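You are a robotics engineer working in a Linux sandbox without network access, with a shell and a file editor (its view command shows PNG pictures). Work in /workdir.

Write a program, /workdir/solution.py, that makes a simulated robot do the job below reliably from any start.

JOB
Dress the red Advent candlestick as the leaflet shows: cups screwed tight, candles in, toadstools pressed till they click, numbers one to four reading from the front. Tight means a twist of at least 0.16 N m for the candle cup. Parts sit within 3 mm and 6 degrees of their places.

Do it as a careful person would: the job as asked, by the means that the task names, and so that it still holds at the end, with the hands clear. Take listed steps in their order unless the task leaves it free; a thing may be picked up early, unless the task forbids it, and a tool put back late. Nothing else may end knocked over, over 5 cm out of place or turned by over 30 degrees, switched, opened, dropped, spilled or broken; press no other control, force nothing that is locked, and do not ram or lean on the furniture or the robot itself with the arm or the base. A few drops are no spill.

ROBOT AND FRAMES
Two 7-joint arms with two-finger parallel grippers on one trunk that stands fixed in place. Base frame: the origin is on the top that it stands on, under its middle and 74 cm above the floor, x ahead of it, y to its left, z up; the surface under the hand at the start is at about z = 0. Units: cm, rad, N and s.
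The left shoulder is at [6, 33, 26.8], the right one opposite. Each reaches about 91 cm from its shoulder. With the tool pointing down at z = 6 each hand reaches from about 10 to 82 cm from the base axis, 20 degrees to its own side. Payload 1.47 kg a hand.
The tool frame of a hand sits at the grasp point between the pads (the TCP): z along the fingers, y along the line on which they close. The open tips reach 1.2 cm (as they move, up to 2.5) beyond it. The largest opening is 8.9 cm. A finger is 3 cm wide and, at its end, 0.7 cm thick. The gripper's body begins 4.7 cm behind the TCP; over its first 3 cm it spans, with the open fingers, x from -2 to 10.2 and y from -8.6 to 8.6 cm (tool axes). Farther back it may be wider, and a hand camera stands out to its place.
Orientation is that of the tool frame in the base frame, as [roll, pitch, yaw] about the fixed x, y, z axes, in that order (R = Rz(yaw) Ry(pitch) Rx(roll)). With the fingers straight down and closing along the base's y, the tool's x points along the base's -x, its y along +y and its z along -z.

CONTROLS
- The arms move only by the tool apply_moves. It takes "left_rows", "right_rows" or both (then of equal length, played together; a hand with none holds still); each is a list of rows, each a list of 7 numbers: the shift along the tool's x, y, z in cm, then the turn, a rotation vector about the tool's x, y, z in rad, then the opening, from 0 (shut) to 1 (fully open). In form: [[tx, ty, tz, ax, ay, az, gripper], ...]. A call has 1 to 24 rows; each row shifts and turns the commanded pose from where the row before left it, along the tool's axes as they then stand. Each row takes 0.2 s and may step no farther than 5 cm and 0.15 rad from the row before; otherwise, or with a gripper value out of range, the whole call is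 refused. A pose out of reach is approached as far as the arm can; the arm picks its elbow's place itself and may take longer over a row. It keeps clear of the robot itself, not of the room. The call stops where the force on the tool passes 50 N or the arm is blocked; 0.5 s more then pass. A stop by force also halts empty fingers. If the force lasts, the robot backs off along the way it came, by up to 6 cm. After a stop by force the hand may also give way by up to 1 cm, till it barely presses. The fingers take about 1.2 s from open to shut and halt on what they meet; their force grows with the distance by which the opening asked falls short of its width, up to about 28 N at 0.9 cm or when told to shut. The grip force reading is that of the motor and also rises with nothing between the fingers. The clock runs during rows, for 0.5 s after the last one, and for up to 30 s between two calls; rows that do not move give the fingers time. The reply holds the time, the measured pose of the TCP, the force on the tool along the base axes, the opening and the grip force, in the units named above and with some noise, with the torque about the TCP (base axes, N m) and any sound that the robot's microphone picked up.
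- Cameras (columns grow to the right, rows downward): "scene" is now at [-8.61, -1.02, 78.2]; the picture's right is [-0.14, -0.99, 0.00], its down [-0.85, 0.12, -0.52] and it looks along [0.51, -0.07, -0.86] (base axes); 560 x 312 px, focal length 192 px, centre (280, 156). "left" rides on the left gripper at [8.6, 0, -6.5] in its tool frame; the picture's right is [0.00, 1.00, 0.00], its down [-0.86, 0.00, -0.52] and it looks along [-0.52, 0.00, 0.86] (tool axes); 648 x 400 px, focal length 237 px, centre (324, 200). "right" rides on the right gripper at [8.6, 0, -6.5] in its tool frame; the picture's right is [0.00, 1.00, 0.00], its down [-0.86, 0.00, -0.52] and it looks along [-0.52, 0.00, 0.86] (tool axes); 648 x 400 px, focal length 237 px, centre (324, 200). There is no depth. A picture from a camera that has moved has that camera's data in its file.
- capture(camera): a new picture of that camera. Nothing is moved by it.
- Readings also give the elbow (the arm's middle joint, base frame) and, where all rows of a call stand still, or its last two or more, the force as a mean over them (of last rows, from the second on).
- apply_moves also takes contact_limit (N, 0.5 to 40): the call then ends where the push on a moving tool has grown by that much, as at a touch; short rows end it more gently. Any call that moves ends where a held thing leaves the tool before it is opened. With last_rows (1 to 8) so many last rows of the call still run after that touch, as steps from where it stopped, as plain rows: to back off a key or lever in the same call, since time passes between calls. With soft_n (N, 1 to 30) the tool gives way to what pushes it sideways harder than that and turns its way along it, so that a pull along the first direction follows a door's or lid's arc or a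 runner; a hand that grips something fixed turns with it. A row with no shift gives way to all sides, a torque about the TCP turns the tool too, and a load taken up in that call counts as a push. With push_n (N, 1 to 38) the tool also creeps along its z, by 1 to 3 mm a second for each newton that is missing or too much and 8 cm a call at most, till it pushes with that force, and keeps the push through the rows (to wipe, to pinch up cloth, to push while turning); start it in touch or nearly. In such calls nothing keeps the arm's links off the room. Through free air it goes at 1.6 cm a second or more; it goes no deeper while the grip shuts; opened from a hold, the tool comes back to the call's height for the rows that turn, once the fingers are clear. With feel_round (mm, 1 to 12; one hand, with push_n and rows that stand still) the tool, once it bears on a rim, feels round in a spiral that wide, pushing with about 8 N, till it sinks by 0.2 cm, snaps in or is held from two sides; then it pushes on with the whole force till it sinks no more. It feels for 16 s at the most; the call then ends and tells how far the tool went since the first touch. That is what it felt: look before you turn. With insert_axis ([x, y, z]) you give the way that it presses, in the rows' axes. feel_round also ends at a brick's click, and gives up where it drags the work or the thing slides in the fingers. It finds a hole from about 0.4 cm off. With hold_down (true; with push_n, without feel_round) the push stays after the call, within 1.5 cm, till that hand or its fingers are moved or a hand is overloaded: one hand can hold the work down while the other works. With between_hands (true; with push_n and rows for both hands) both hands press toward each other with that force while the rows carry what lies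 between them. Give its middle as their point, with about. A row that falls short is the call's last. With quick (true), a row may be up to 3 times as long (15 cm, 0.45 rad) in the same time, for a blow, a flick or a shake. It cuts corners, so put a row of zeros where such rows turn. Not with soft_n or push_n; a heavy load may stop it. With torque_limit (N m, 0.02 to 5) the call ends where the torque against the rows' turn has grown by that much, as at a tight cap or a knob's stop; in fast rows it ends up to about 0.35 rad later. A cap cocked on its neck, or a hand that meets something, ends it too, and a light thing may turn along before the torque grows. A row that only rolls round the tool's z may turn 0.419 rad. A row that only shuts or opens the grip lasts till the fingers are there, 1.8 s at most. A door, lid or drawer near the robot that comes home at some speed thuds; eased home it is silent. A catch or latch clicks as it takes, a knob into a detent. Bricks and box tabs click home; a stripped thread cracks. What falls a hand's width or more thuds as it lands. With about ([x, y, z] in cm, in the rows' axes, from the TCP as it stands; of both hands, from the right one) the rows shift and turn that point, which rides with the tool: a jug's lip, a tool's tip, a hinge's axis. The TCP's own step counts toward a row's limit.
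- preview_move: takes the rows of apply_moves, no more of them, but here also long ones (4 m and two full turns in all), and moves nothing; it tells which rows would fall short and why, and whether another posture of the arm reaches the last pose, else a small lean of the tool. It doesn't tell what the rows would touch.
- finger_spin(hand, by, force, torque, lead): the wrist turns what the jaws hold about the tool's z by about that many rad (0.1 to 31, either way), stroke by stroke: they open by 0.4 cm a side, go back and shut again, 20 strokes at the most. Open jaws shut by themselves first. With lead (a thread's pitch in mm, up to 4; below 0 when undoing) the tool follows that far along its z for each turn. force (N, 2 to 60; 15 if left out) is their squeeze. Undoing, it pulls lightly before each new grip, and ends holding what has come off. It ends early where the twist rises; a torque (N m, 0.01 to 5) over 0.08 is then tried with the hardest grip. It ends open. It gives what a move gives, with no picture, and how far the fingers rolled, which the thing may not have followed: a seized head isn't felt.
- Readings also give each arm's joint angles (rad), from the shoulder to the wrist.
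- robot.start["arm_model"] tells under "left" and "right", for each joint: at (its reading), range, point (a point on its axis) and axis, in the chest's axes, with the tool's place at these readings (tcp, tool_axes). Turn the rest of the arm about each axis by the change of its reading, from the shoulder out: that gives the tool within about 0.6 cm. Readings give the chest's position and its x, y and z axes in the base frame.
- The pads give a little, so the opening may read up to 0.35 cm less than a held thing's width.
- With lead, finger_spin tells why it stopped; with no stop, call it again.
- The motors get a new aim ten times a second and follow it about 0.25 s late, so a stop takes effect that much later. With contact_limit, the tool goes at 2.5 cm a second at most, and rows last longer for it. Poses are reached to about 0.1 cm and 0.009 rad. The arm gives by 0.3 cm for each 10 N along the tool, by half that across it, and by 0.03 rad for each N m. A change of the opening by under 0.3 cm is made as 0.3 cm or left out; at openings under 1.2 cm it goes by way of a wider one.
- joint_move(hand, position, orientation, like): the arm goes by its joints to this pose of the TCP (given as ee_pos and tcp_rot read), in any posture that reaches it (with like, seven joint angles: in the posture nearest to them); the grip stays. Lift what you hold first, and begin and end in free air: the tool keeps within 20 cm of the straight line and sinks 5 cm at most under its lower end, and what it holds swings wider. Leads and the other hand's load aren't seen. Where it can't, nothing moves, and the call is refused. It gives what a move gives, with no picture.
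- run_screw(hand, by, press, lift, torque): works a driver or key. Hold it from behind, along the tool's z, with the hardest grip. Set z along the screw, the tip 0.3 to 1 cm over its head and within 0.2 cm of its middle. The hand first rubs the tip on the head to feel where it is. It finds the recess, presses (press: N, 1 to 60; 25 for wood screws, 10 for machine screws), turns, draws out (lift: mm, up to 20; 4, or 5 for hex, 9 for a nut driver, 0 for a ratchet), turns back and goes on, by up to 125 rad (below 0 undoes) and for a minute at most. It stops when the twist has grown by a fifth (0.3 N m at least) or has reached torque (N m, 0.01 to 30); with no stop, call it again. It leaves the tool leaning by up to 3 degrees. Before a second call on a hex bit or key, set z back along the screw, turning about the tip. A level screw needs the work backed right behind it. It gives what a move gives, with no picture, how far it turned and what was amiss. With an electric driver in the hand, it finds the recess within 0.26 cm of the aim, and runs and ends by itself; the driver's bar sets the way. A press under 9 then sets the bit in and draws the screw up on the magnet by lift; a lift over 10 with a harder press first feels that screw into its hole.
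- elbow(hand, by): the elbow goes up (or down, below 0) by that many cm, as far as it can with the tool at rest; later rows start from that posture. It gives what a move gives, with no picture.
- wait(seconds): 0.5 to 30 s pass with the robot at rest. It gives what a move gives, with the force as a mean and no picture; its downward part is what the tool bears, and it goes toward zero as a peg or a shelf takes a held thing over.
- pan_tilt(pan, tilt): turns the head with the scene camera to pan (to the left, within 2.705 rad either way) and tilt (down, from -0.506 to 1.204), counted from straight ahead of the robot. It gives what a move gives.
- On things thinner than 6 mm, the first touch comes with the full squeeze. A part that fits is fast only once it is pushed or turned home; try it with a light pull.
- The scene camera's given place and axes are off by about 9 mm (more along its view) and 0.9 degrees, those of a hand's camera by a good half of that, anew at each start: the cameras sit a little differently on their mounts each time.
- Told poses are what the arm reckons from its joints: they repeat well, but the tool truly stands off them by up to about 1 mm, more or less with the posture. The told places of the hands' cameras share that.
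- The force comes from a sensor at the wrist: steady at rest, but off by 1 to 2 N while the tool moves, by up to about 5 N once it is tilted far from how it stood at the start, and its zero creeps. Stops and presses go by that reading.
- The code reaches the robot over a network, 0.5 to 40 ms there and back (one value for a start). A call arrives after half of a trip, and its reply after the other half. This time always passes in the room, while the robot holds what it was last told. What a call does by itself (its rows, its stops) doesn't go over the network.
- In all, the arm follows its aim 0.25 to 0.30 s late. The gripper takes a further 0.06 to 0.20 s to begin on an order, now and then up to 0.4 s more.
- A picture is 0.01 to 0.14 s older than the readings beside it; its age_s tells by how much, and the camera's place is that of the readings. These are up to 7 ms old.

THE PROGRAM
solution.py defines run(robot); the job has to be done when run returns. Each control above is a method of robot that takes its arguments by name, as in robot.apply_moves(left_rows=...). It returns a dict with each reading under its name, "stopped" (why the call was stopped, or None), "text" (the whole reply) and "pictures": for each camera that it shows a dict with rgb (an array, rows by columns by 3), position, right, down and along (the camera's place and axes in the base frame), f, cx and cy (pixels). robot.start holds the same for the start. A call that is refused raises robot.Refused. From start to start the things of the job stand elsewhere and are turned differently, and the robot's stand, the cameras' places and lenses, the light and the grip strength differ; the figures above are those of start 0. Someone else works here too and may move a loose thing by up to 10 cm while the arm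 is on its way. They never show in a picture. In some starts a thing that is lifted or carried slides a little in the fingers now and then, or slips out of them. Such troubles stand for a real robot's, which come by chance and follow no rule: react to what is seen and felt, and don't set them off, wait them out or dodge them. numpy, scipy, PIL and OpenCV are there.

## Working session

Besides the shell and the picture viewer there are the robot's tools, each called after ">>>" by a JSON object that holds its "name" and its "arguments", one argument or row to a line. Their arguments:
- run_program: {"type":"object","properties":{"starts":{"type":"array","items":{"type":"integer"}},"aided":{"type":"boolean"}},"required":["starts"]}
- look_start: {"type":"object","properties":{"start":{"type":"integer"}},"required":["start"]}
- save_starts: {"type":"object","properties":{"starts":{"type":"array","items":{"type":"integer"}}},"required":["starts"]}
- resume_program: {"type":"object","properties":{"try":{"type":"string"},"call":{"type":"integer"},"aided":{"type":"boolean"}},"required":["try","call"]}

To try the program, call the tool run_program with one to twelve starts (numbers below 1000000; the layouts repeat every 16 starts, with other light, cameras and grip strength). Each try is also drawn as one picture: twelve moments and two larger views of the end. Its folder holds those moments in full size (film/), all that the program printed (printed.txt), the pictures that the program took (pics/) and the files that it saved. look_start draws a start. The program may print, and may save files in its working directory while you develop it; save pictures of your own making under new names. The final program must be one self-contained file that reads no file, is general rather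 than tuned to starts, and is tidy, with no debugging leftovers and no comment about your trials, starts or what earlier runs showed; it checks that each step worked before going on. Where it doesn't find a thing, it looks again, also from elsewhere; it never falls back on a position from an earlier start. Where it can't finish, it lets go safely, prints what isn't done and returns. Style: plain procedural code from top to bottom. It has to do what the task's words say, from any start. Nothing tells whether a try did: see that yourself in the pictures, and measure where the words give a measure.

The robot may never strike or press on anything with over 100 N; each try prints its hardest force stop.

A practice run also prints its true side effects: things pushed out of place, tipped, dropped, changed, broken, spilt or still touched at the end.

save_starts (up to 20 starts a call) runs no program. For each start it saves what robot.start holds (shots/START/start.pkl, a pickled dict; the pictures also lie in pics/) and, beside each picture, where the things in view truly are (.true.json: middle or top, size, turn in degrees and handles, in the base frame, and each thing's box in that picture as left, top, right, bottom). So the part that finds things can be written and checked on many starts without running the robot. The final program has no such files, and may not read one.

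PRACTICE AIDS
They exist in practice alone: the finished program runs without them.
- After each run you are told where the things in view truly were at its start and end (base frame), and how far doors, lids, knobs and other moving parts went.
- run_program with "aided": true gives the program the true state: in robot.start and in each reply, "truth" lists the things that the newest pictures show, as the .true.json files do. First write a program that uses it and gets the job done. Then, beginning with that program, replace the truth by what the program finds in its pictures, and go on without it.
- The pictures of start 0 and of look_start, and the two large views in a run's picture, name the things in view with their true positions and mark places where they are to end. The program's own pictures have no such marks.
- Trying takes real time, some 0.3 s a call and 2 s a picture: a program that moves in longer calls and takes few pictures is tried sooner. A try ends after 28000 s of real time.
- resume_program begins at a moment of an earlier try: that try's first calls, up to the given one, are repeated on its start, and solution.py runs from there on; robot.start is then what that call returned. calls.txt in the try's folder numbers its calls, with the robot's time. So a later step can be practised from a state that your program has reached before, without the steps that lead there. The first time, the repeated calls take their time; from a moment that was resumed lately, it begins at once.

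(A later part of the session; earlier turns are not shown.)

View /workdir/v/a.png

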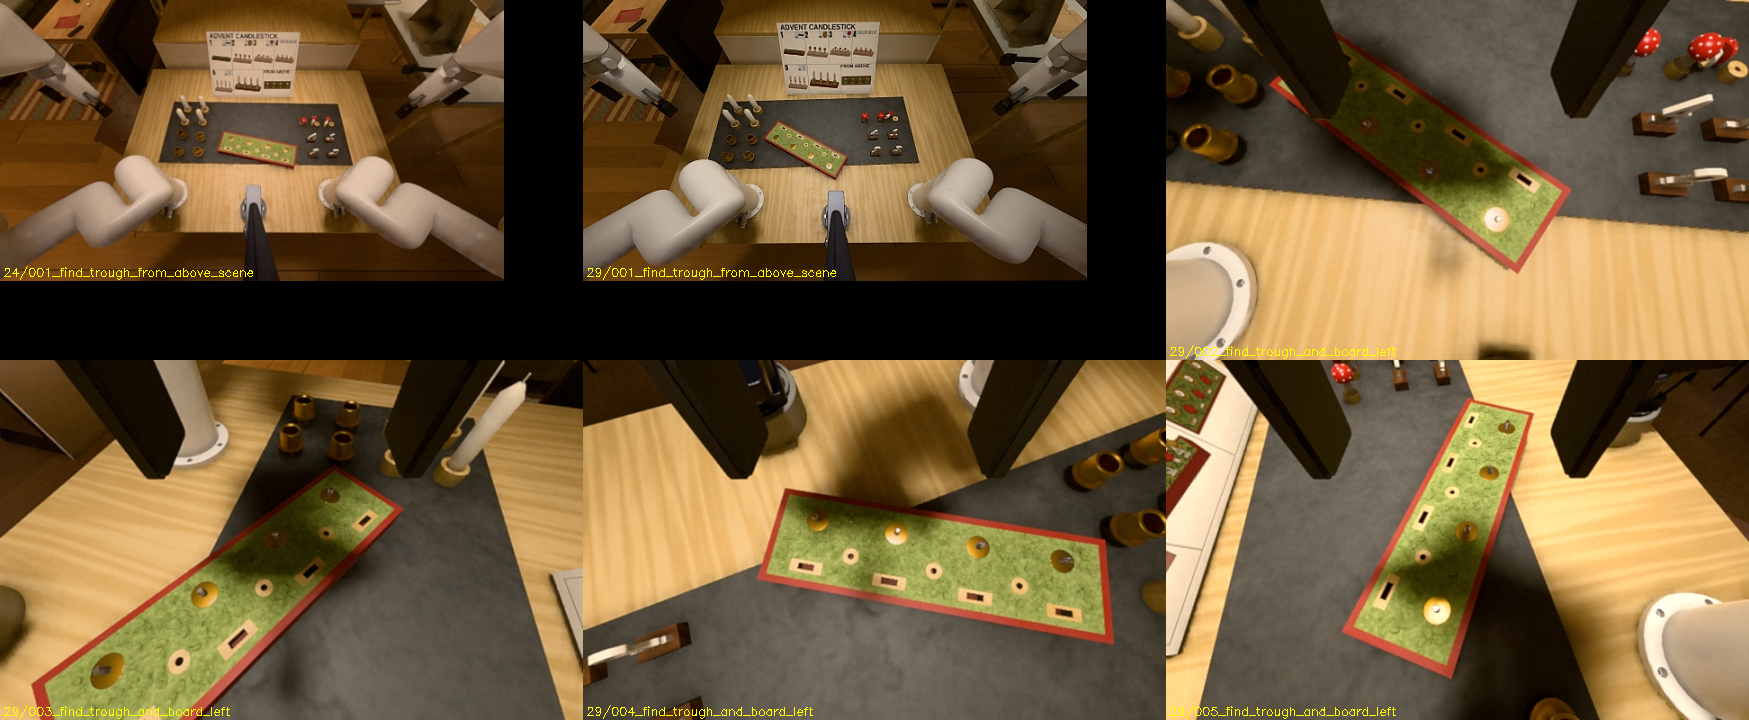

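```bash
cd /workdir && ls && ls src && wc -l src/*.py && cat src/1_head.py src/2_shapes.py
```

```text
cal0.pkl
cals.pkl
crop.py
fitp.txt
lib.py
main.py
mont.py
off.py
pics
pv.py
runs
shots
solution.py
src
src_old
start0
t_ba.py
t_cal.py
t_cal2.py
t_fit.py
t_hov.py
t_lay.py
t_num.py
t_ov.py
t_prof.py
t_rect.py
v
1_head.py
2_shapes.py
3_see.py
4_move.py
5_look.py
dev.py
x_survey.py
  105 src/1_head.py
  130 src/2_shapes.py
  205 src/3_see.py
  219 src/4_move.py
   62 src/5_look.py
   21 src/dev.py
   11 src/x_survey.py
  753 total
"""Dresses the Advent candlestick in the leaflet's order: cups, toadstools, numbers, candles.

Lengths are in cm, poses are 4 x 4 matrices in the base frame. A part's frame has its origin
in the middle of its lower end and z up its axis. The trough's frame lies in the middle of
its top, with x to the right and y to the back, as seen from its front.
Things are found by matching their outlines to the edges in the pictures.
"""
import cv2
import numpy as np
from scipy.ndimage import gaussian_filter1d
from scipy.spatial.transform import Rotation

SIDE = {"left": 1, "right": -1}
FULL_OPENING = 8.88
ELBOW_OUT = [1.4, -0.6, -0.9, 2.3, -0.6, 1.3, 0.0]
UP = np.array([0.0, 0.0, 1.0])
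FINGERS_DOWN = np.diag([-1.0, 1.0, -1.0, 1.0])

BOARD_TOP, BOARD_HALF = 0.94, np.array([17, 43])
TROUGH_HEIGHT, TROUGH_HALF = 3.16, np.array([17, 5])
STUDS = [(x, 2.0) for x in (-12.6, -4.2, 4.2, 12.6)]
HOLES = [(x, -1.2) for x in (-8.4, 0.0, 8.4)]
SLOTS = [(x, -3.0) for x in (-12.6, -4.2, 4.2, 12.6)]
NUMBERS = ("number one", "number two", "number three", "number four")
JOBS = [*(("cup", s) for s in STUDS), *(("toadstool", h) for h in HOLES), *zip(NUMBERS, SLOTS),
        *(("candle", s) for s in STUDS)]
TIGHT = 0.26

# A part stands "foot" above the board, hidden up to "holder". The fingers take it where it is "width" wide,
# their tips "tips" above its lower end; when it lies, at "waist", where it is "girth" wide. Above the trough's
# top, its lower end meets the socket at "mouth", is left by the fingers at "rest" and ends at "home".
PARTS = {
    "cup": dict(foot=0.0, holder=0.0, width=3.05, tips=1.85, waist=1.47, girth=4.0, mouth=1.1, rest=0.38, home=0.0),
    "toadstool": dict(foot=0.2, holder=1.38, width=2.95, tips=1.8, waist=3.6, girth=2.95, mouth=0.0, rest=-0.35, home=-1.2),
    "candle": dict(foot=0.0, holder=1.7, width=2.2, tips=7.6, waist=8.0, girth=2.2, mouth=3.74, rest=1.58, home=1.58),
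    **{number: dict(foot=0.2, holder=1.45, width=0.6, tips=2.4, waist=2.6, girth=3.0, mouth=0.0, rest=-1.2, home=-1.2)
       for number in NUMBERS},
}

state = {}


# ---------------------------------------------------------------- poses

def frame(place=(0, 0, 0), turn=(0, 0, 0)):
    """The pose with this place and this rotation vector."""
    pose = np.eye(4)
    pose[:3, :3] = Rotation.from_rotvec(np.array(turn, float)).as_matrix()
    pose[:3, 3] = place
    return pose


def inverse(pose):
    return np.linalg.inv(pose)


def carry(pose, points):
    return np.asarray(points, float) @ pose[:3, :3].T + pose[:3, 3]


def shifted(pose, by):
    pose = pose.copy()
    pose[:3, 3] += by
    return pose


def raised(pose, by):
    return shifted(pose, by * UP)


def turn_of(pose):
    return Rotation.from_matrix(pose[:3, :3]).as_rotvec()


def bearing(v):
    return np.arctan2(v[1], v[0])


def unit(v):
    return v / (np.linalg.norm(v, axis=-1, keepdims=True) + 1e-12)


def upright(pose):
    return pose[2, 2] > 0.9


def tool_pose(place, heading, lean=0.0, roll=0.0):
    """Fingers down, the camera looking along heading; lean swings the fingers away from the camera."""
    pose = frame(place)
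    pose[:3, :3] = Rotation.from_euler("ZXY", [heading, roll, -lean]).as_matrix()
    return pose @ FINGERS_DOWN


def tool_angles(pose):
    heading, roll, lean = Rotation.from_matrix((pose @ FINGERS_DOWN)[:3, :3]).as_euler("ZXY")
    return np.array([heading, -lean, roll])


def lattice(xs, ys, zs):
    return np.stack(np.meshgrid(xs, ys, zs), -1).reshape(-1, 3).astype(float)


def grid(reach, step):
    ticks = np.arange(-reach, reach + 0.001, step)
    return lattice(ticks, ticks, [0])


# ---------------------------------------------------------------- what the things look like

def circle(x, y, radius, count=16):
    angles = np.arange(count) * 2 * np.pi / count
    return np.column_stack([x + radius * np.cos(angles), y + radius * np.sin(angles)])


def rectangle(x, y, half_x, half_y):
    return np.array([x, y]) + np.array([[-1, -1], [1, -1], [1, 1], [-1, 1]]) * [half_x, half_y]


def along_sides(polygon, step):
    """Evenly spread points on a closed polygon, with the direction of its side at each."""
    points, directions = [], []
    for a, b in zip(polygon, np.roll(polygon, -1, axis=0)):
        count = max(1, round(np.linalg.norm(b - a) / step))
        points += [a + (b - a) * (k + 0.5) / count for k in range(count)]
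        directions += [unit(b - a)] * count
    return np.array(points), np.array(directions)


def corners(polygon):
    sides = unit(np.roll(polygon, -1, axis=0) - polygon)
    return polygon[(sides * np.roll(sides, 1, axis=0)).sum(1) < 0.85]


def on_stencil(points):
    return np.asarray(points) * 40 + [120, 20]


def stencil(polygon):
    return cv2.fillPoly(np.zeros((540, 240), np.uint8), [np.int32(np.round(on_stencil(polygon)))], 1)


def solid_shape(section, **pieces):
    """Joins the pieces of a shape. Its bulk is a thinned cloud of all its points, to keep clear of."""
    shape = {name: np.concatenate(points) for name, points in pieces.items()}
    bulk = np.concatenate(pieces["edges"] + pieces.get("skin", []))
    bulk = bulk[np.unique(np.round(bulk / 0.7), axis=0, return_index=True)[1]]
    return {**shape, "section": cv2.erode(section, np.ones((3, 3))), "bulk": bulk}


def turned_shape(profile):
    """A round part, from its radii and heights counted anticlockwise."""
    profile = np.array(profile, float)
    edges, tangents, skin, normals = [], [], [], []
    for radius, height in corners(profile):
        if radius > 0.2:
            ring = circle(0, 0, 1, int(radius * 21))
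            edges.append(np.insert(radius * ring, 2, height, axis=1))
            tangents.append(np.insert(ring[:, ::-1] * [-1, 1], 2, 0, axis=1))
    ring = circle(0, 0, 1, 48)
    for (radius, height), (outward, upward) in zip(*along_sides(profile, 0.22)):
        if radius > 0.2 and upward > 0.05:
            skin.append(np.insert(radius * ring, 2, height, axis=1))
            normals.append(np.insert(upward * ring, 2, -outward, axis=1))
    return solid_shape(stencil(profile), edges=edges, tangents=tangents, skin=skin, normals=normals)


def sign_shape(stroke):
    """A sign, from the middle line of its numeral in x and z."""
    section = stencil(rectangle(0, 0.6, 0.8, 0.6)) | stencil(rectangle(0, 1.55, 1.5, 0.35))
    cv2.polylines(section, [np.int32(np.round(on_stencil(stroke)))], False, 1, 26)
    edges, tangents = [], []
    for border in cv2.findContours(section, cv2.RETR_LIST, cv2.CHAIN_APPROX_NONE)[0]:
        polygon = (cv2.approxPolyDP(border, 1.5, True)[:, 0] - on_stencil([0, 0])) / 40
        points, directions = along_sides(polygon, 0.35)
        for face in (-0.3, 0.3):
            edges += [np.insert(points, 1, face, axis=1), np.insert(corners(polygon), 1, face / 3, axis=1)]
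            tangents += [np.insert(directions, 1, 0, axis=1), np.tile([0, 1, 0], (len(corners(polygon)), 1))]
    return solid_shape(section, edges=edges, tangents=tangents)


def flat_shape(borders):
    points, directions = (np.concatenate(a) for a in zip(*[along_sides(b, 0.5) for b in borders]))
    return {"edges": np.insert(points, 2, 0, axis=1), "tangents": np.insert(directions, 2, 0, axis=1)}


MOSS = [rectangle(0, 0, 16.3, 4.3), *(circle(x, y, 1.2)[::-1] for x, y in STUDS),
        *(circle(x, y, 0.8, 14)[::-1] for x, y in HOLES), *(rectangle(x, y, 1.6, 0.62)[::-1] for x, y in SLOTS)]
DOME = [(1.5 * np.cos(a), 3.75 + 1.3 * np.sin(a)) for a in np.linspace(0, np.pi / 2, 10)]
SHAPES = {
    "board": flat_shape([rectangle(0, 0, *BOARD_HALF)]),
    "trough": {**flat_shape(MOSS), "bulk": np.r_[lattice(np.linspace(-17, 17, 25), np.linspace(-5, 5, 8), [0]),
                                                 np.insert(STUDS, 2, 1.1, axis=1)]},
    "cup": turned_shape([(0, 0), (1.2, 0), (1.2, 1.4), (2.0, 1.4), (2.0, 1.54), (1.53, 1.54), (1.53, 3.74), (1.23, 3.74),
                         (1.15, 1.58), (0, 1.58)]),
    "candle": turned_shape([(0, 0), (1.1, 0), (1.1, 10.75), (0.37, 11.93), (0, 11.93)]),
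    "toadstool": turned_shape([(0, 0), (0.29, 0), (0.29, 1.2), (0.78, 1.2), (0.55, 3.3), (1.48, 3.3), *DOME]),
    "ring": turned_shape([(0.35, 0), (1.1, 0), (1.1, 1.38), (0.35, 1.38)]),
    "number one": sign_shape([(-0.68, 4.85), (0.15, 5.78), (0.15, 2.0)]),
    "number two": sign_shape([(-0.85, 5.1), (-0.56, 5.6), (0.08, 5.77), (0.68, 5.5), (0.95, 4.92), (0.65, 4.1),
                              (-0.8, 2.35), (0.9, 2.35)]),
    "number three": sign_shape([(-0.9, 5.45), (-0.15, 5.8), (0.6, 5.45), (0.82, 4.9), (0.0, 4.05), (0.84, 3.5),
                                (0.87, 2.65), (0.2, 2.3), (-0.9, 2.33)]),
    "number four": sign_shape([(1.2, 3.15), (-1.13, 3.15), (0.5, 5.75), (0.5, 2.0)]),
}
HOLDER_TOPS = {"toadstool": np.insert(circle(0, 0, 1.1, 10), 2, 1.2, axis=1),
               "candle": np.insert(circle(0, 0, 1.8, 12), 2, 1.7, axis=1),
               **{number: lattice(np.linspace(-2, 2, 5), [-1.2, 1.2], [1.25]) for number in NUMBERS}}


def bulk(kind, pose):
    return carry(pose, SHAPES[kind]["bulk"])


def middle(kind, pose):
    return carry(pose, SHAPES[kind]["edges"].mean(0))


def fingertip(opening):
    """How far the tips stand beyond the TCP."""
    return np.sqrt(5.5 ** 2 - (opening / 2 - 0.9) ** 2) - 3.0


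def hand_boxes(opening):
    """The hand as boxes in the tool frame, each as its lower and upper corner: four of the body, then the fingers."""
    tip, gap = fingertip(opening), opening / 2
    boxes = [[[-2.2, -5.2, -8], [2.2, 5.2, -4.7]], [[-3.8, -5.2, -15], [3.8, 5.2, -8]],
             [[-5, -5, -27], [5, 5, -15]], [[3.8, -1.7, -10], [10.2, 1.7, -4.7]]]
    for near, far, top, end in ((0, 0.7, -1, 0), (0, 1.3, -4, -1), (0, 2.2, -5.2, -4), (0.5, 4.3, -8, -5.2)):
        for a, b in ((gap + near, gap + far), (-gap - far, -gap - near)):
            boxes.append([[-1.5, a, tip + top], [1.5, b, tip + end]])
    return np.array(boxes)


def box_corners(boxes):
    return boxes[:, lattice([0, 1], [0, 1], [0, 1]).astype(int), [0, 1, 2]]
```

```bash
cd /workdir && cat src/3_see.py
```

```text
# ---------------------------------------------------------------- pictures

def view_of(picture, name):
    """A picture with its field of edges: their doubled direction, at a length that stays below 1."""
    rgb = picture["rgb"].astype(np.float32)
    told = np.eye(4)
    told[:3] = np.column_stack([picture[key] for key in ("right", "down", "along", "position")])
    light = np.log(cv2.GaussianBlur(rgb, (0, 0), 0.7) + 14)
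    slope = (cv2.Sobel(light, -1, 1, 0) + 1j * cv2.Sobel(light, -1, 0, 1)) / 8
    doubled = (slope ** 2).sum(2)
    doubled /= abs(doubled) + 0.045 ** 2
    return {"camera": name, "told": told, "f": picture["f"], "centre": np.array([picture["cx"], picture["cy"]]) - 0.5,
            "rgb": rgb, "field": np.dstack([doubled.real, doubled.imag]).astype(np.float32),
            "open": np.ones(rgb.shape[:2], np.float32)}


def hide_fingers(view, pose, opening):
    for points in box_corners(hand_boxes(opening)[4:]):
        cv2.fillConvexPoly(view["open"], cv2.convexHull(np.int32(project(view, carry(pose, points)))), 0)
    view["open"] = cv2.erode(view["open"], np.ones((5, 5)))
    view["field"] *= view["open"][..., None]


def camera(view):
    return view["told"] @ state["mount"][view["camera"]]


def project(view, points):
    local = carry(inverse(camera(view)), points)
    return view["f"] * local[..., :2] / np.maximum(local[..., 2:], 0.5) + view["centre"]


def on_level(view, pixels, height):
    """Where the rays through the pixels meet a level plane."""
    eye = camera(view)
    rays = np.insert((pixels - view["centre"]) / view["f"], 2, 1, axis=-1) @ eye[:3, :3].T
    return eye[:3, 3] + rays * (height - eye[2, 3]) / rays[..., 2:]


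def sample(image, pixels):
    if not pixels.size:
        return np.zeros(pixels.shape[:2] + image.shape[2:], image.dtype)
    return cv2.remap(image, pixels.astype(np.float32), None, cv2.INTER_LINEAR)


# ---------------------------------------------------------------- matching outlines

def hidden_below(kind, pose):
    """The height up to which a standing part is hidden by its holder or by the trough."""
    if kind not in PARTS or not upright(pose):
        return -np.inf
    return BOARD_TOP + PARTS[kind]["holder"] - 0.05


def outline(kind, pose, view):
    """The points of a thing that show as edges, and the direction across the edge at each."""
    shape, eye = SHAPES[kind], carry(inverse(pose), camera(view)[:3, 3])
    points = shape["edges"]
    across = unit(np.cross(eye - points, shape["tangents"]))
    if "skin" in shape:
        grazing = abs((unit(eye - shape["skin"]) * shape["normals"]).sum(1)) < 0.066
        points, across = np.r_[points, shape["skin"][grazing]], np.r_[across, shape["normals"][grazing]]
    shown = carry(pose, points)[:, 2] > hidden_below(kind, pose)
    if "section" in shape:
        x, y, z = (points[:, None] + unit(eye - points)[:, None] * np.geomspace(0.12, 6, 30)[:, None]).T
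        x, y = (np.hypot(x, y), 0) if "skin" in shape else (x, y)
        shown &= ~(sample(shape["section"], on_stencil(np.dstack([x, z]))) & (abs(y) < 0.28)).any(0)
    return carry(pose, points[shown]), across[shown] @ pose[:3, :3].T


def agreement(kind, pose, views, shifts, blur):
    """For each shift of the pose, the share of the outline that lies along edges in the pictures."""
    total, seen = np.zeros(len(shifts)), np.zeros(len(shifts))
    for view in views:
        points, across = outline(kind, shifted(pose, shifts.mean(0)), view)
        if not len(points):
            continue
        if blur not in view:
            view[blur] = np.dstack([cv2.GaussianBlur(view["field"], (0, 0), blur), view["open"]])
        pick = slice(None, None, 1 + int(len(points) * blur / 120))
        found = sample(view[blur], project(view, points[pick] + (shifts - shifts.mean(0))[:, None]))
        x, y = unit(across[pick] @ camera(view)[:3, :2]).T
        total += (found[..., 0] * (x * x - y * y) + found[..., 1] * 2 * x * y).mean(1)
        seen += found[..., 2].mean(1)
    return total / np.maximum(seen, 0.55 * len(views))


def match(kind, pose, views):
    return agreement(kind, pose, views, np.zeros((1, 3)), 0.5)[0]


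def best_shift(kind, poses, views, shifts, blur=1.5):
    scores = np.array([agreement(kind, pose, views, shifts, blur) for pose in poses])
    which, where = np.unravel_index(scores.argmax(), scores.shape)
    return shifted(poses[which], shifts[where])


def gaps(kind, pose, view, reach):
    """Outline points that have an edge within reach pixels: place, pixels per cm of shift, and gap in pixels."""
    points, across = outline(kind, pose, view)
    eye = camera(view)
    flat = across @ eye[:3, :2]
    steps = np.arange(-reach - 1.5, reach + 1.51, 0.25)
    pixels = project(view, points)[:, None] + steps[:, None] * unit(flat)[:, None]
    colours = sample(view["rgb"], pixels)
    change = gaussian_filter1d(colours, 2.5, axis=1, order=1) * 4 / (colours.mean((1, 2), keepdims=True) + 12)
    change = change[..., 1] - change[..., 0] if kind == "trough" else np.linalg.norm(change, axis=2)
    before, here, after = change[:, 5:-7], change[:, 6:-6], change[:, 7:-5]
    peaks = np.where((here >= before) & (here > after), here, 0) / (1 + (steps[6:-6] / reach) ** 2)
    rows, best = np.arange(len(points)), peaks.argmax(1)
    a, b, c = before[rows, best], here[rows, best], after[rows, best]
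    gap = steps[6:-6][best] + 0.125 * (a - c) / np.minimum(a - 2 * b + c, -1e-6)
    good = (peaks[rows, best] > 0.035) & (sample(view["open"], pixels).min(1) > 0.99)
    scale = view["f"] / np.maximum((points - eye[:3, 3]) @ eye[:3, 2], 0.5) / np.linalg.norm(flat, axis=1)
    return points[good], (across * scale[:, None])[good], gap[good]


def slopes(points, across, pivot):
    """How the gaps change with a shift and a turn about the pivot, in the pivot's axes."""
    return np.column_stack([across @ pivot[:3, :3], np.cross(points - pivot[:3, 3], across) @ pivot[:3, :3]])


def solve(slope, gap, reach, drift, spread):
    """A robust least squares step; drift is the way gone so far and spread what is likely of it."""
    step, firmness = np.zeros(len(spread)), 1 / np.maximum(spread, 1e-5) ** 2
    for _ in range(4):
        weighted = slope.T / (1 + ((gap - slope @ step) / max(0.45, reach / 4)) ** 2)
        step = np.linalg.solve(weighted @ slope + np.diag(firmness), weighted @ gap - firmness * drift)
    return step


def refine(kind, pose, views, spread, reaches=(3, 2, 1.5, 1.5), pivot=None):
    """Fits the pose to the pictures; spread tells how far it may shift along and turn about the pivot's axes."""
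    drift = np.zeros(6)
    pivot = frame(middle(kind, pose)) if pivot is None else pivot
    for reach in reaches:
        points, across, gap = (np.concatenate(a) for a in zip(*[gaps(kind, pose, v, reach) for v in views]))
        step = solve(slopes(points, across, pivot), gap, reach, drift, np.array(spread))
        pose, drift = pivot @ frame(step[:3], step[3:]) @ inverse(pivot) @ pose, drift + step
    return pose


# ---------------------------------------------------------------- finding the trough and the board

def moss_in(view):
    """The rough pose of the trough, either way round, from the largest green patch; None if there is none."""
    red, green, blue = cv2.GaussianBlur(view["rgb"], (0, 0), 1).transpose(2, 0, 1)
    moss = np.uint8((green > 0.97 * red) & (green > 1.35 * blue + 8))
    moss = cv2.morphologyEx(moss, cv2.MORPH_CLOSE, np.ones((5, 5)))
    for patch in sorted(cv2.findContours(moss, cv2.RETR_EXTERNAL, cv2.CHAIN_APPROX_NONE)[0], key=len, reverse=True):
        border = on_level(view, patch[:, 0], BOARD_TOP + TROUGH_HEIGHT)
        (x, y), size, degrees = cv2.minAreaRect(np.float32(border[:, :2]))
        if 24 < max(size) < 38 and 5 < min(size) < 14:
            return frame([x, y, BOARD_TOP + TROUGH_HEIGHT], np.radians(degrees + 90 * (size[0] < size[1])) * UP)
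    return None


def board_in(view, trough):
    poses = [frame([*trough[:2, 3], BOARD_TOP], a * UP) for a in np.radians(np.arange(-10, 10.1, 1))]
    return best_shift("board", poses, [view], grid(28, 0.7))


def trough_near(rough, view, reach, degrees):
    """The trough's pose in one picture, within reach of the rough one or of its turns by these degrees."""
    poses = [rough @ frame(turn=a * UP) for a in np.radians(degrees)]
    pose = best_shift("trough", poses, [view], grid(reach, 0.25), 2.5)
    return refine("trough", pose, [view], [2, 2, 2, 0.1, 0.1, 0.1], (8, 6, 4, 3, 2, 1.5))


def height_over_board(trough):
    """How far the trough's bottom, where it is over the board, would hang above it."""
    bottom = carry(inverse(state["board"]) @ trough, lattice(np.linspace(-17, 17, 35), range(-5, 6), [-TROUGH_HEIGHT]))
    over = (abs(bottom[:, :2]) < BOARD_HALF).all(1)
    return bottom[over, 2].min() if over.any() else bottom[:, 2].min() + BOARD_TOP


def calibrate(hand, views, rough):
    """Finds the trough, and how the hand's camera sits on its mount, in pictures taken from several sides."""
    either_way = [a + half for a in range(-4, 5, 2) for half in (0, 180)]
    fits = [(trough_near(rough, view, 3, either_way), view) for view in views]
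    pose = max(fits, key=lambda fit: match("trough", fit[0], [fit[1]]))[0]
    marks = []
    for fit, view in fits:
        if match("trough", fit, [view]) > 0.6 and fit[:3, 0] @ pose[:3, 0] > 0:
            points, across, gap = gaps("trough", fit, view, 2)
            ray = unit(points + across * (gap / (across ** 2).sum(1))[:, None] - camera(view)[:3, 3])
            plane = unit(across - ray * (across * ray).sum(1, keepdims=True))
            marks.append((view, carry(inverse(fit), points), plane @ camera(view)[:3, :3]))
    if len(marks) < 3:
        return None
    drift, spread = np.zeros(12), np.array([5, 5, 0.002, 0.1, 0.1, 0.5, 1, 1, 1, 0.02, 0.02, 0.02])
    for reach in (30, 8, 2, 2, 2, 2):
        pose = raised(pose, -height_over_board(pose))
        rows, gap = [], []
        for view, local, plane in marks:
            eye, points = camera(view), carry(pose, local)
            across = plane @ eye[:3, :3].T * view["f"] / np.linalg.norm(points - eye[:3, 3], axis=1, keepdims=True)
            rows.append(np.column_stack([slopes(points, across, pose), -slopes(points, across, eye)]))
            gap.append(((eye[:3, 3] - points) * across).sum(1))
        step = solve(np.concatenate(rows), np.concatenate(gap), reach, drift, spread)
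        pose, drift = pose @ frame(step[:3], step[3:6]), drift + step
        state["mount"][hand] = state["mount"][hand] @ frame(step[6:9], step[9:])
    return pose
```

```bash
cd /workdir && cat src/4_move.py src/5_look.py src/dev.py src/x_survey.py off.py pv.py
```

```text
# ---------------------------------------------------------------- moving the arms

def order(name, **arguments):
    reply = getattr(state["robot"], name)(**arguments)
    if "left_ee_pos" in reply:
        state["reading"] = reply
    return reply


def reading(hand, name):
    return state["reading"][hand + "_" + name]


def tool(hand):
    pose = frame(reading(hand, "ee_pos"))
    pose[:3, :3] = Rotation.from_euler("xyz", reading(hand, "tcp_rot")).as_matrix()
    return pose


def azimuth(hand, pose):
    """Direction from the shoulder to the wrist."""
    return bearing(carry(pose, [0, 0, -20]) - [6, 33 * SIDE[hand], 0])


def wrist_angle(hand, pose):
    """About where the last joint stands with the tool in this pose and the elbow up."""
    return (SIDE[hand] * (tool_angles(pose)[0] - azimuth(hand, pose))) % (2 * np.pi) - np.pi


def unwound(hand, pose, joint):
    """The tool's angles, with the heading counted through as the last joint sees it."""
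    angles = tool_angles(pose)
    expected = azimuth(hand, pose) + SIDE[hand] * (np.pi + joint)
    angles[0] += 2 * np.pi * np.round((expected - angles[0]) / (2 * np.pi))
    return angles


def rows_through(start, poses, opening):
    rows = []
    for pose in poses:
        step = inverse(start) @ pose
        rows.append([*step[:3, 3].tolist(), *turn_of(step).tolist(), float(opening / FULL_OPENING)])
        start = pose
    return rows


def line(start, end, step=3.0):
    turn = turn_of(inverse(start) @ end)
    way = end[:3, 3] - start[:3, 3]
    count = int(max(1, np.ceil(np.linalg.norm(way) / step), np.ceil(np.linalg.norm(turn) / 0.12)))
    return [shifted(start, way * k / count) @ frame(turn=turn * k / count) for k in range(1, count + 1)]


def sweep(hand, start, end):
    """Poses from start to end that turn the way the wrist can go."""
    first = unwound(hand, start, reading(hand, "joint angles")[6])
    turn = unwound(hand, end, wrist_angle(hand, end)) - first
    way = end[:3, 3] - start[:3, 3]
    count = int(max(1, np.ceil(np.linalg.norm(way) / 4.4), np.ceil(np.linalg.norm(turn) / 0.125)))
    return [tool_pose(start[:3, 3] + way * k / count, *(first + turn * k / count)) for k in range(1, count + 1)]


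def follow(hand, poses, opening=None, **options):
    """Leads the tool through the poses. Returns the reply of the last call made."""
    if opening is not None:
        state["opening"][hand] = opening
    while poses:
        part = (line(state["aim"][hand], poses[0], 4.9)[:-1] + poses)
        part, poses = part[:24], part[24:]
        rows = rows_through(state["aim"][hand], part, state["opening"][hand])
        reply = order("apply_moves", **{hand + "_rows": rows}, **options)
        if reply["stopped"] or "push_n" in options or not arrived(hand, part[-1]):
            state["aim"][hand] = tool(hand)
        else:
            off = inverse(part[-1]) @ tool(hand)
            state["aim"][hand] = part[-1] @ frame(0.4 * off[:3, 3], 0.4 * turn_of(off))
        if reply["stopped"]:
            break
    return reply


def move(hand, pose, step=3.0, **options):
    return follow(hand, line(state["aim"][hand], pose, step), **options)


def rise(hand, by):
    return move(hand, raised(state["aim"][hand], by), 1.5)


def hold_still(hand, **options):
    return follow(hand, [state["aim"][hand]] * 3, **options)


def set_fingers(hand, opening):
    state["opening"][hand] = opening
    return order("apply_moves", **{hand + "_rows": [[0, 0, 0, 0, 0, 0, float(opening / FULL_OPENING)]]})


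def arrived(hand, pose):
    miss = inverse(pose) @ tool(hand)
    return np.linalg.norm(miss[:3, 3]) < 0.4 and np.linalg.norm(turn_of(miss)) < 0.04


def settle_at(hand, pose):
    """Corrects the tool's place until it stands over the pose to about half a millimetre."""
    for _ in range(4):
        reply = follow(hand, line(state["aim"][hand], pose) + [pose])
        if reply["stopped"] or np.linalg.norm((tool(hand) - pose)[:2, 3]) < 0.05 and arrived(hand, pose):
            break
    return arrived(hand, pose)


def holding(hand):
    return state["load"] is not None and reading(hand, "opening") > 0.5 * state["load"]["width"]


# ---------------------------------------------------------------- keeping clear

def socket_pose(socket, height, spin=0.0):
    return state["trough"] @ frame([*socket, height], spin * UP)


def obstacles(but=None):
    """Points on everything that stands on the board."""
    points = [bulk("trough", state["trough"]), *state["holders"]]
    points += [bulk(part["kind"], part["pose"]) for part in state["loose"] if part is not but]
    points += [bulk(kind, socket_pose(socket, PARTS[kind]["rest"])) for kind, socket in state["placed"]]
    return np.concatenate(points)


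def clearance(pose, boxes, points):
    """How far boxes in the tool frame stay from the points and from the leaflet behind the board."""
    local = carry(inverse(pose), points)
    local = local[((local > boxes[:, 0].min(0) - 3) & (local < boxes[:, 1].max(0) + 3)).all(1), None]
    x, _, z = carry(inverse(state["board"]) @ pose, box_corners(boxes).reshape(-1, 3)).T
    behind = (BOARD_HALF[0] + 3 + 0.25 * z - x)[z < 30]
    return min(np.maximum(boxes[:, 0] - local, local - boxes[:, 1]).max(2).min(initial=3), behind.min(initial=3))


def lowest(pose, boxes):
    return carry(pose, box_corners(boxes))[..., 2].min()


def loaded_hand(hand, opening=None):
    """The hand's boxes, with one more round what it holds and the way that this may slide."""
    boxes = hand_boxes(max(reading(hand, "opening"), opening or 0))
    if not holding(hand):
        return boxes
    points = bulk(state["load"]["kind"], state["load"]["pose"])
    points = np.r_[points, points - 1.8 * state["load"]["pose"][:3, 2]]
    return np.r_[boxes, [[points.min(0), points.max(0)]]]


def route(hand, goal, opening=None):
    """Up, across and down to the goal, as low as lets the hand and its load pass over everything."""
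    start, boxes, points = state["aim"][hand], loaded_hand(hand, opening), obstacles()
    for height in np.arange(min(start[2, 3], goal[2, 3], 40), 42, 1.5):
        over_start, over_goal = (raised(p, max(0, height - p[2, 3])) for p in (start, goal))
        across = sweep(hand, over_start, over_goal)
        if all(lowest(p, boxes) > BOARD_TOP + 1.5 and clearance(p, boxes, points) > 1.4 for p in [over_start] + across):
            break
    up = line(start, over_start) + [over_start] if height > start[2, 3] + 0.01 else []
    down = [over_goal] + line(over_goal, goal) if height > goal[2, 3] + 0.01 else []
    return up + across + down


def reachable(hand, poses):
    poses = poses[::-1][::len(poses) // 24 + 1][::-1]
    rows = rows_through(state["aim"][hand], poses, state["opening"][hand])
    return "fall short" not in order("preview_move", **{hand + "_rows": rows})["text"]


def rest_pose(hand):
    return tool_pose([27, 50 * SIDE[hand], 31], 0.85 * np.pi * SIDE[hand])


def park(hand):
    follow(hand, route(hand, rest_pose(hand)))
    state["parked"].add(hand)


def swing_elbow_out(hand):
    """Parks the hand with the elbow outward, a posture that reaches close to the shoulder too."""
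    park(hand)
    pose = rest_pose(hand)
    try:
        order("joint_move", hand=hand, position=pose[:3, 3].tolist(), like=ELBOW_OUT,
              orientation=Rotation.from_matrix(pose[:3, :3]).as_euler("xyz").tolist())
    except state["robot"].Refused:
        pass
    state["aim"][hand] = tool(hand)


def go(hand, goals, above=0.0, opening=None):
    """Goes to stand above the first of the goals that is in reach. Returns that goal, or None."""
    for other in set(SIDE) - state["parked"] - {hand}:
        park(other)
    for last_try in (False, True):
        for goal in goals[:10]:
            poses = route(hand, raised(goal, above), opening)
            if reachable(hand, poses + [goal]):
                state["parked"].discard(hand)
                if follow(hand, poses, opening)["stopped"]:
                    return None
                if arrived(hand, poses[-1]):
                    return goal
        if goals and not last_try:
            swing_elbow_out(hand)
    return None


def ease(hand, pose, opening, points):
    """How good a place this is for the hand: much room, and the wrist well within its range."""
    boxes = hand_boxes(opening)
    room = min(clearance(pose, boxes, points), lowest(pose, boxes[:4]) - BOARD_TOP - 0.5, 1.2)
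    wrist = abs(wrist_angle(hand, pose))
    return room - 10 * (room < 0.15) - 0.1 * wrist - 3 * max(0, wrist - 2.3)


# ---------------------------------------------------------------- looking

def look(name):
    order("wait", seconds=0.5)
    view = view_of(order("capture", camera=name)["pictures"][name], name)
    if name in SIDE:
        hide_fingers(view, tool(name), reading(name, "opening"))
    return view


def look_from(hand, target, heading, distance, lean=0.0, opening=FULL_OPENING):
    """A picture of the target with the camera looking along about this heading; None if the arm can't get there."""
    boxes, points, goals = hand_boxes(opening), obstacles(), []
    for turn in (0, 0.3, -0.3, 0.6, -0.6):
        for away in (distance, distance + 4, distance + 8):
            pose = tool_pose(target, heading + turn, lean) @ frame(away * np.array([0.517, 0, -0.856]) - [8.6, 0, -6.5])
            if abs(wrist_angle(hand, pose)) < 2.6 and clearance(pose, boxes, points) > 1.8:
                goals.append(pose)
                break
    return None if go(hand, goals, opening=opening) is None else look(hand)


def look_around(hand, targets, distance, leans):
    """Pictures of the targets in turn, from sides that go once round the wrist's range."""
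    stops = list(zip(targets, leans, np.radians(np.linspace(65, 295, len(targets)))))
    if reading(hand, "joint angles")[6] > 0:
        stops.reverse()
    views = [look_from(hand, target, azimuth(hand, frame(target)) + SIDE[hand] * angle, distance, lean)
             for target, lean, angle in stops]
    return [view for view in views if view is not None]


def find_trough_from_above():
    """The trough's rough pose and the picture that shows it, from the head, with the hands out of the way."""
    for hand in set(SIDE) - state["parked"]:
        park(hand)
    for pan, tilt in ((0, 1.1), (0.35, 1.0), (-0.35, 1.0), (0, 0.8)):
        order("pan_tilt", pan=pan, tilt=tilt)
        view = look("scene")
        rough = moss_in(view)
        if rough is not None:
            return rough, view
    raise RuntimeError("the trough is not to be seen")


def find_trough_and_board():
    for hand in SIDE:
        for distance in (24, 28, 32):
            if hand == "left" or distance > 24:
                rough, view = find_trough_from_above()
                board = board_in(view, rough)
                state.update(trough=rough, board=board)
            targets = carry(state["trough"], [[-6, 0, 0], [6, 0, 0], [-6, 0, 0], [6, 0, 0]])
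            views = look_around(hand, targets, distance, (-0.3, 0.0, -0.3, -0.1))
            trough = calibrate(hand, views, state["trough"]) if views else None
            if trough is not None:
                state.update(trough=trough, board=shifted(board, (trough - rough)[:3, 3] * [1, 1, 0]))
                break
        else:
            raise RuntimeError(f"the {hand} camera does not make out the trough")


import time, pickle, sys, traceback
np.set_printoptions(precision=2, suppress=True, linewidth=220)
def log(*a):
    with open("log.txt","a") as f: print(f"[{state['reading']['time_s']:.0f}]",*a,file=f)
def extra(d):
    return ' / '.join(l for l in d['text'].split('\n') if not l.startswith(('chest','head pan','left_','right_','time_s')) and 'joints allow' not in l)
_order=order
def order(name,**k):
    d=_order(name,**k); state['calls']=state.get('calls',0)+1
    if name=='capture':
        h=k['camera']; n=state['shots']=state.get('shots',0)+1; who=[f.name for f in traceback.extract_stack()[:-1] if f.name not in('look','look_from','<listcomp>','look_around','wrapped')][-1]
        if state.get('save',1): pickle.dump({'pic':d['pictures'][h],'hand':h,'tool':tool(h) if h!='scene' else None,'opening':reading(h,'opening') if h!='scene' else None,'truth':d.get('truth'),'state':{a:state.get(a) for a in ('mount','board','trough','loose','load','placed','holders')}},open(f'{n:03d}_{who}_{h}.pkl','wb'))
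    elif name=='preview_move':
        if 'fall short' in d['text']: log('   preview',d['text'][:260])
    elif name not in ('wait','pan_tilt'):
        h=k.get('hand') or ('left' if 'left_rows' in k else 'right'); o={a:b for a,b in k.items() if 'rows' not in a and a not in('hand','position','orientation','like')}
        if extra(d) or o or name!='apply_moves' or state.get('verbose'): log('   #%d'%state['calls'],name[:6],h[0],o,np.array(reading(h,'ee_pos')),'F',np.array(reading(h,'contact_force')),'op',reading(h,'opening'),'q7',reading(h,'joint angles')[6],'el',np.array(reading(h,'elbow')).round(),extra(d)[:330])
    if d.get('truth'): state['truth']=d['truth']
    return d
def run(robot):
    state.update(robot=robot, reading=robot.start, mount={n:np.eye(4) for n in ('left','right','scene')}, parked=set(), load=None, loose=[], holders=[], placed=[], board=frame([100,0,0]), trough=frame([0,0,-50]))
    state["aim"]={h:tool(h) for h in SIDE}; state["opening"]={h:FULL_OPENING for h in SIDE}
    for h in SIDE: swing_elbow_out(h); log(reading(h,'joint angles'))
    find_trough_and_board(); log(state['trough'][:3,3],state['board'][:3,3],[t for t in state['truth'] if 'trough' in t['name']])
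    for h in ('right','left'): survey(h)
    for h in ('left',):
      for t in [t for t in state['truth'] if 'cup' in t['name']]:
        log(t['centre'],[int(reachable(h,route(h,tool_pose([*t['centre'][:2],11],a))+[tool_pose([*t['centre'][:2],5.3],a)])) for a in np.radians([60,120,180,240,300])])
def survey(h):
    c=carry(state['board'],[-1,29*SIDE[h],2]); look_around(h,[c]*4,27,(-.15,-.15,-.15,-.15)); log(reading(h,'joint angles'),reading(h,'elbow'))
import glob,pickle,time,sys,os
for f in sorted(glob.glob('/workdir/src/[1-9]_*.py')): exec(open(f).read())
np.set_printoptions(precision=2,suppress=True,linewidth=200)
def load(f,use_state=False):
    d=pickle.load(open(f,'rb'))
    if use_state: state.update(d['state'])
    v=view_of(d['pic'],d['hand'])
    if d['hand']!='scene': hide_fingers(v,d['tool'],d['opening'])
    v.update(truth=d['truth'],tool=d['tool'],opening=d['opening'],file=f); return v
def loads(run,pat,use_state=True): return [load(f,use_state) for f in sorted(glob.glob(f'/workdir/runs/{run}/*{pat}*.pkl'))]
def reset(): state['mount']={k:np.eye(4) for k in ('left','right','scene')}
def kind_of(t): return {'candle cup':'cup','advent candle':'candle','wooden toadstool':'toadstool'}.get(t['name'],t['name'].replace(' sign',''))
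def true_pose(t): return frame(t['centre'],[0,0,np.radians(t['yaw'])])@frame([0,0,-t['size'][2]/2])
def draw(view,items,sc=2,box=None,gamma=0.7):
    im=(255*(view['rgb']/255)**gamma).astype(np.uint8)[...,::-1].copy(); im[view['open']<.5]//=2; im[view['open']<.5]+=np.uint8([60,0,0])
    im=cv2.resize(im,None,fx=sc,fy=sc,interpolation=cv2.INTER_CUBIC)
    for it in items:
        p,_=outline(it[0],it[1],view)
        for q in project(view,p): cv2.circle(im,tuple(np.int32(np.round(((q+.5)*sc-.5)))),0 if sc<4 else 1,(255,255,0),-1)
    if box is not None:
        c=project(view,box[0]); im=cv2.getRectSubPix(im,(box[1]*sc,box[1]*sc),tuple(map(float,c*sc)))
    return np.ascontiguousarray(im[::-1,::-1]) if view['camera']!='scene' else im
def mont(out,ims,cols):
    H=max(i.shape[0] for i in ims); W=max(i.shape[1] for i in ims)
    ims=[cv2.copyMakeBorder(i,0,H-i.shape[0],0,W-i.shape[1],0) for i in ims]
    while len(ims)%cols: ims.append(np.zeros_like(ims[0]))
    cv2.imwrite(out,np.vstack([np.hstack(ims[i:i+cols]) for i in range(0,len(ims),cols)]))
reset()
import sys,cv2,pickle,numpy as np
# pv.py out cols scale [x0 y0 x1 y1] files(.pkl)  - upright pictures
a=sys.argv[1:]; out=a[0]; cols=int(a[1]); sc=float(a[2]); a=a[3:]; box=None
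if a[0].lstrip('-').isdigit(): box=list(map(int,a[:4])); a=a[4:]
ims=[]
for f in a:
    im=pickle.load(open(f,'rb'))['pic']['rgb'][...,::-1]
    if im.shape[1]==648: im=im[::-1,::-1]
    if box: im=im[box[1]:box[3],box[0]:box[2]]
    im=cv2.resize(np.ascontiguousarray(im),None,fx=sc,fy=sc,interpolation=cv2.INTER_CUBIC if sc>1 else cv2.INTER_AREA)
    cv2.putText(im,f.split('start')[-1][:-4],(3,im.shape[0]-5),0,0.4,(0,255,255),1); ims.append(im)
H=max(i.shape[0] for i in ims); W=max(i.shape[1] for i in ims)
ims=[cv2.copyMakeBorder(i,0,H-i.shape[0],0,W-i.shape[1],0) for i in ims]
while len(ims)%cols: ims.append(np.zeros_like(ims[0]))
cv2.imwrite(out,np.vstack([np.hstack(ims[i:i+cols]) for i in range(0,len(ims),cols)]))
```

```bash
cd /workdir && ls runs && ls runs/010_start29 runs/010_start24 && cat runs/010_start29/log.txt | cut -c1-400 | head -40; nproc; free -g
```

```text
002_start1
003_start0
004_start0
005_start0
006_start0
007_start0
008_start1
008_start2
008_start3
009_start10
009_start11
009_start12
009_start13
009_start14
009_start15
009_start4
009_start5
009_start6
009_start7
009_start8
009_start9
010_start16
010_start17
010_start20
010_start24
010_start25
010_start27
010_start29
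010_start31
runs/010_start24:
001_find_trough_from_above_scene.pkl
002_find_trough_from_above_scene.pkl
003_find_trough_from_above_scene.pkl
004_find_trough_from_above_scene.pkl
calls.txt
film
film.png
log.txt
pics
printed.txt
solution.py

runs/010_start29:
001_find_trough_from_above_scene.pkl
002_find_trough_and_board_left.pkl
003_find_trough_and_board_left.pkl
004_find_trough_and_board_left.pkl
005_find_trough_and_board_left.pkl
006_find_trough_from_above_scene.pkl
007_find_trough_and_board_left.pkl
008_find_trough_and_board_left.pkl
009_find_trough_and_board_left.pkl
010_find_trough_and_board_left.pkl
011_find_trough_from_above_scene.pkl
012_find_trough_and_board_left.pkl
013_find_trough_and_board_left.pkl
014_find_trough_and_board_left.pkl
015_find_trough_and_board_left.pkl
calls.txt
film
film.png
log.txt
pics
printed.txt
solution.py
[9]    #3 joint_ l {} [27.03 50.06 30.97] F [-0.4 -0.3 -0.3] op 8.87 q7 -0.246 el [-11.  54.  39.] 
[9] [0.745, -1.274, -0.71, 2.339, -0.717, 1.892, -0.246]
[16]    #5 joint_ r {} [ 26.99 -50.02  30.95] F [-0.1  0.3  0.2] op 8.87 q7 -0.246 el [-11. -54.  39.] 
[16] [0.745, -1.271, -0.71, 2.339, -0.716, 1.894, -0.246]
2
               total        used        free      shared  buff/cache   available
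Mem:               3           0           3           0           0           3
Swap:              0           0           0
```

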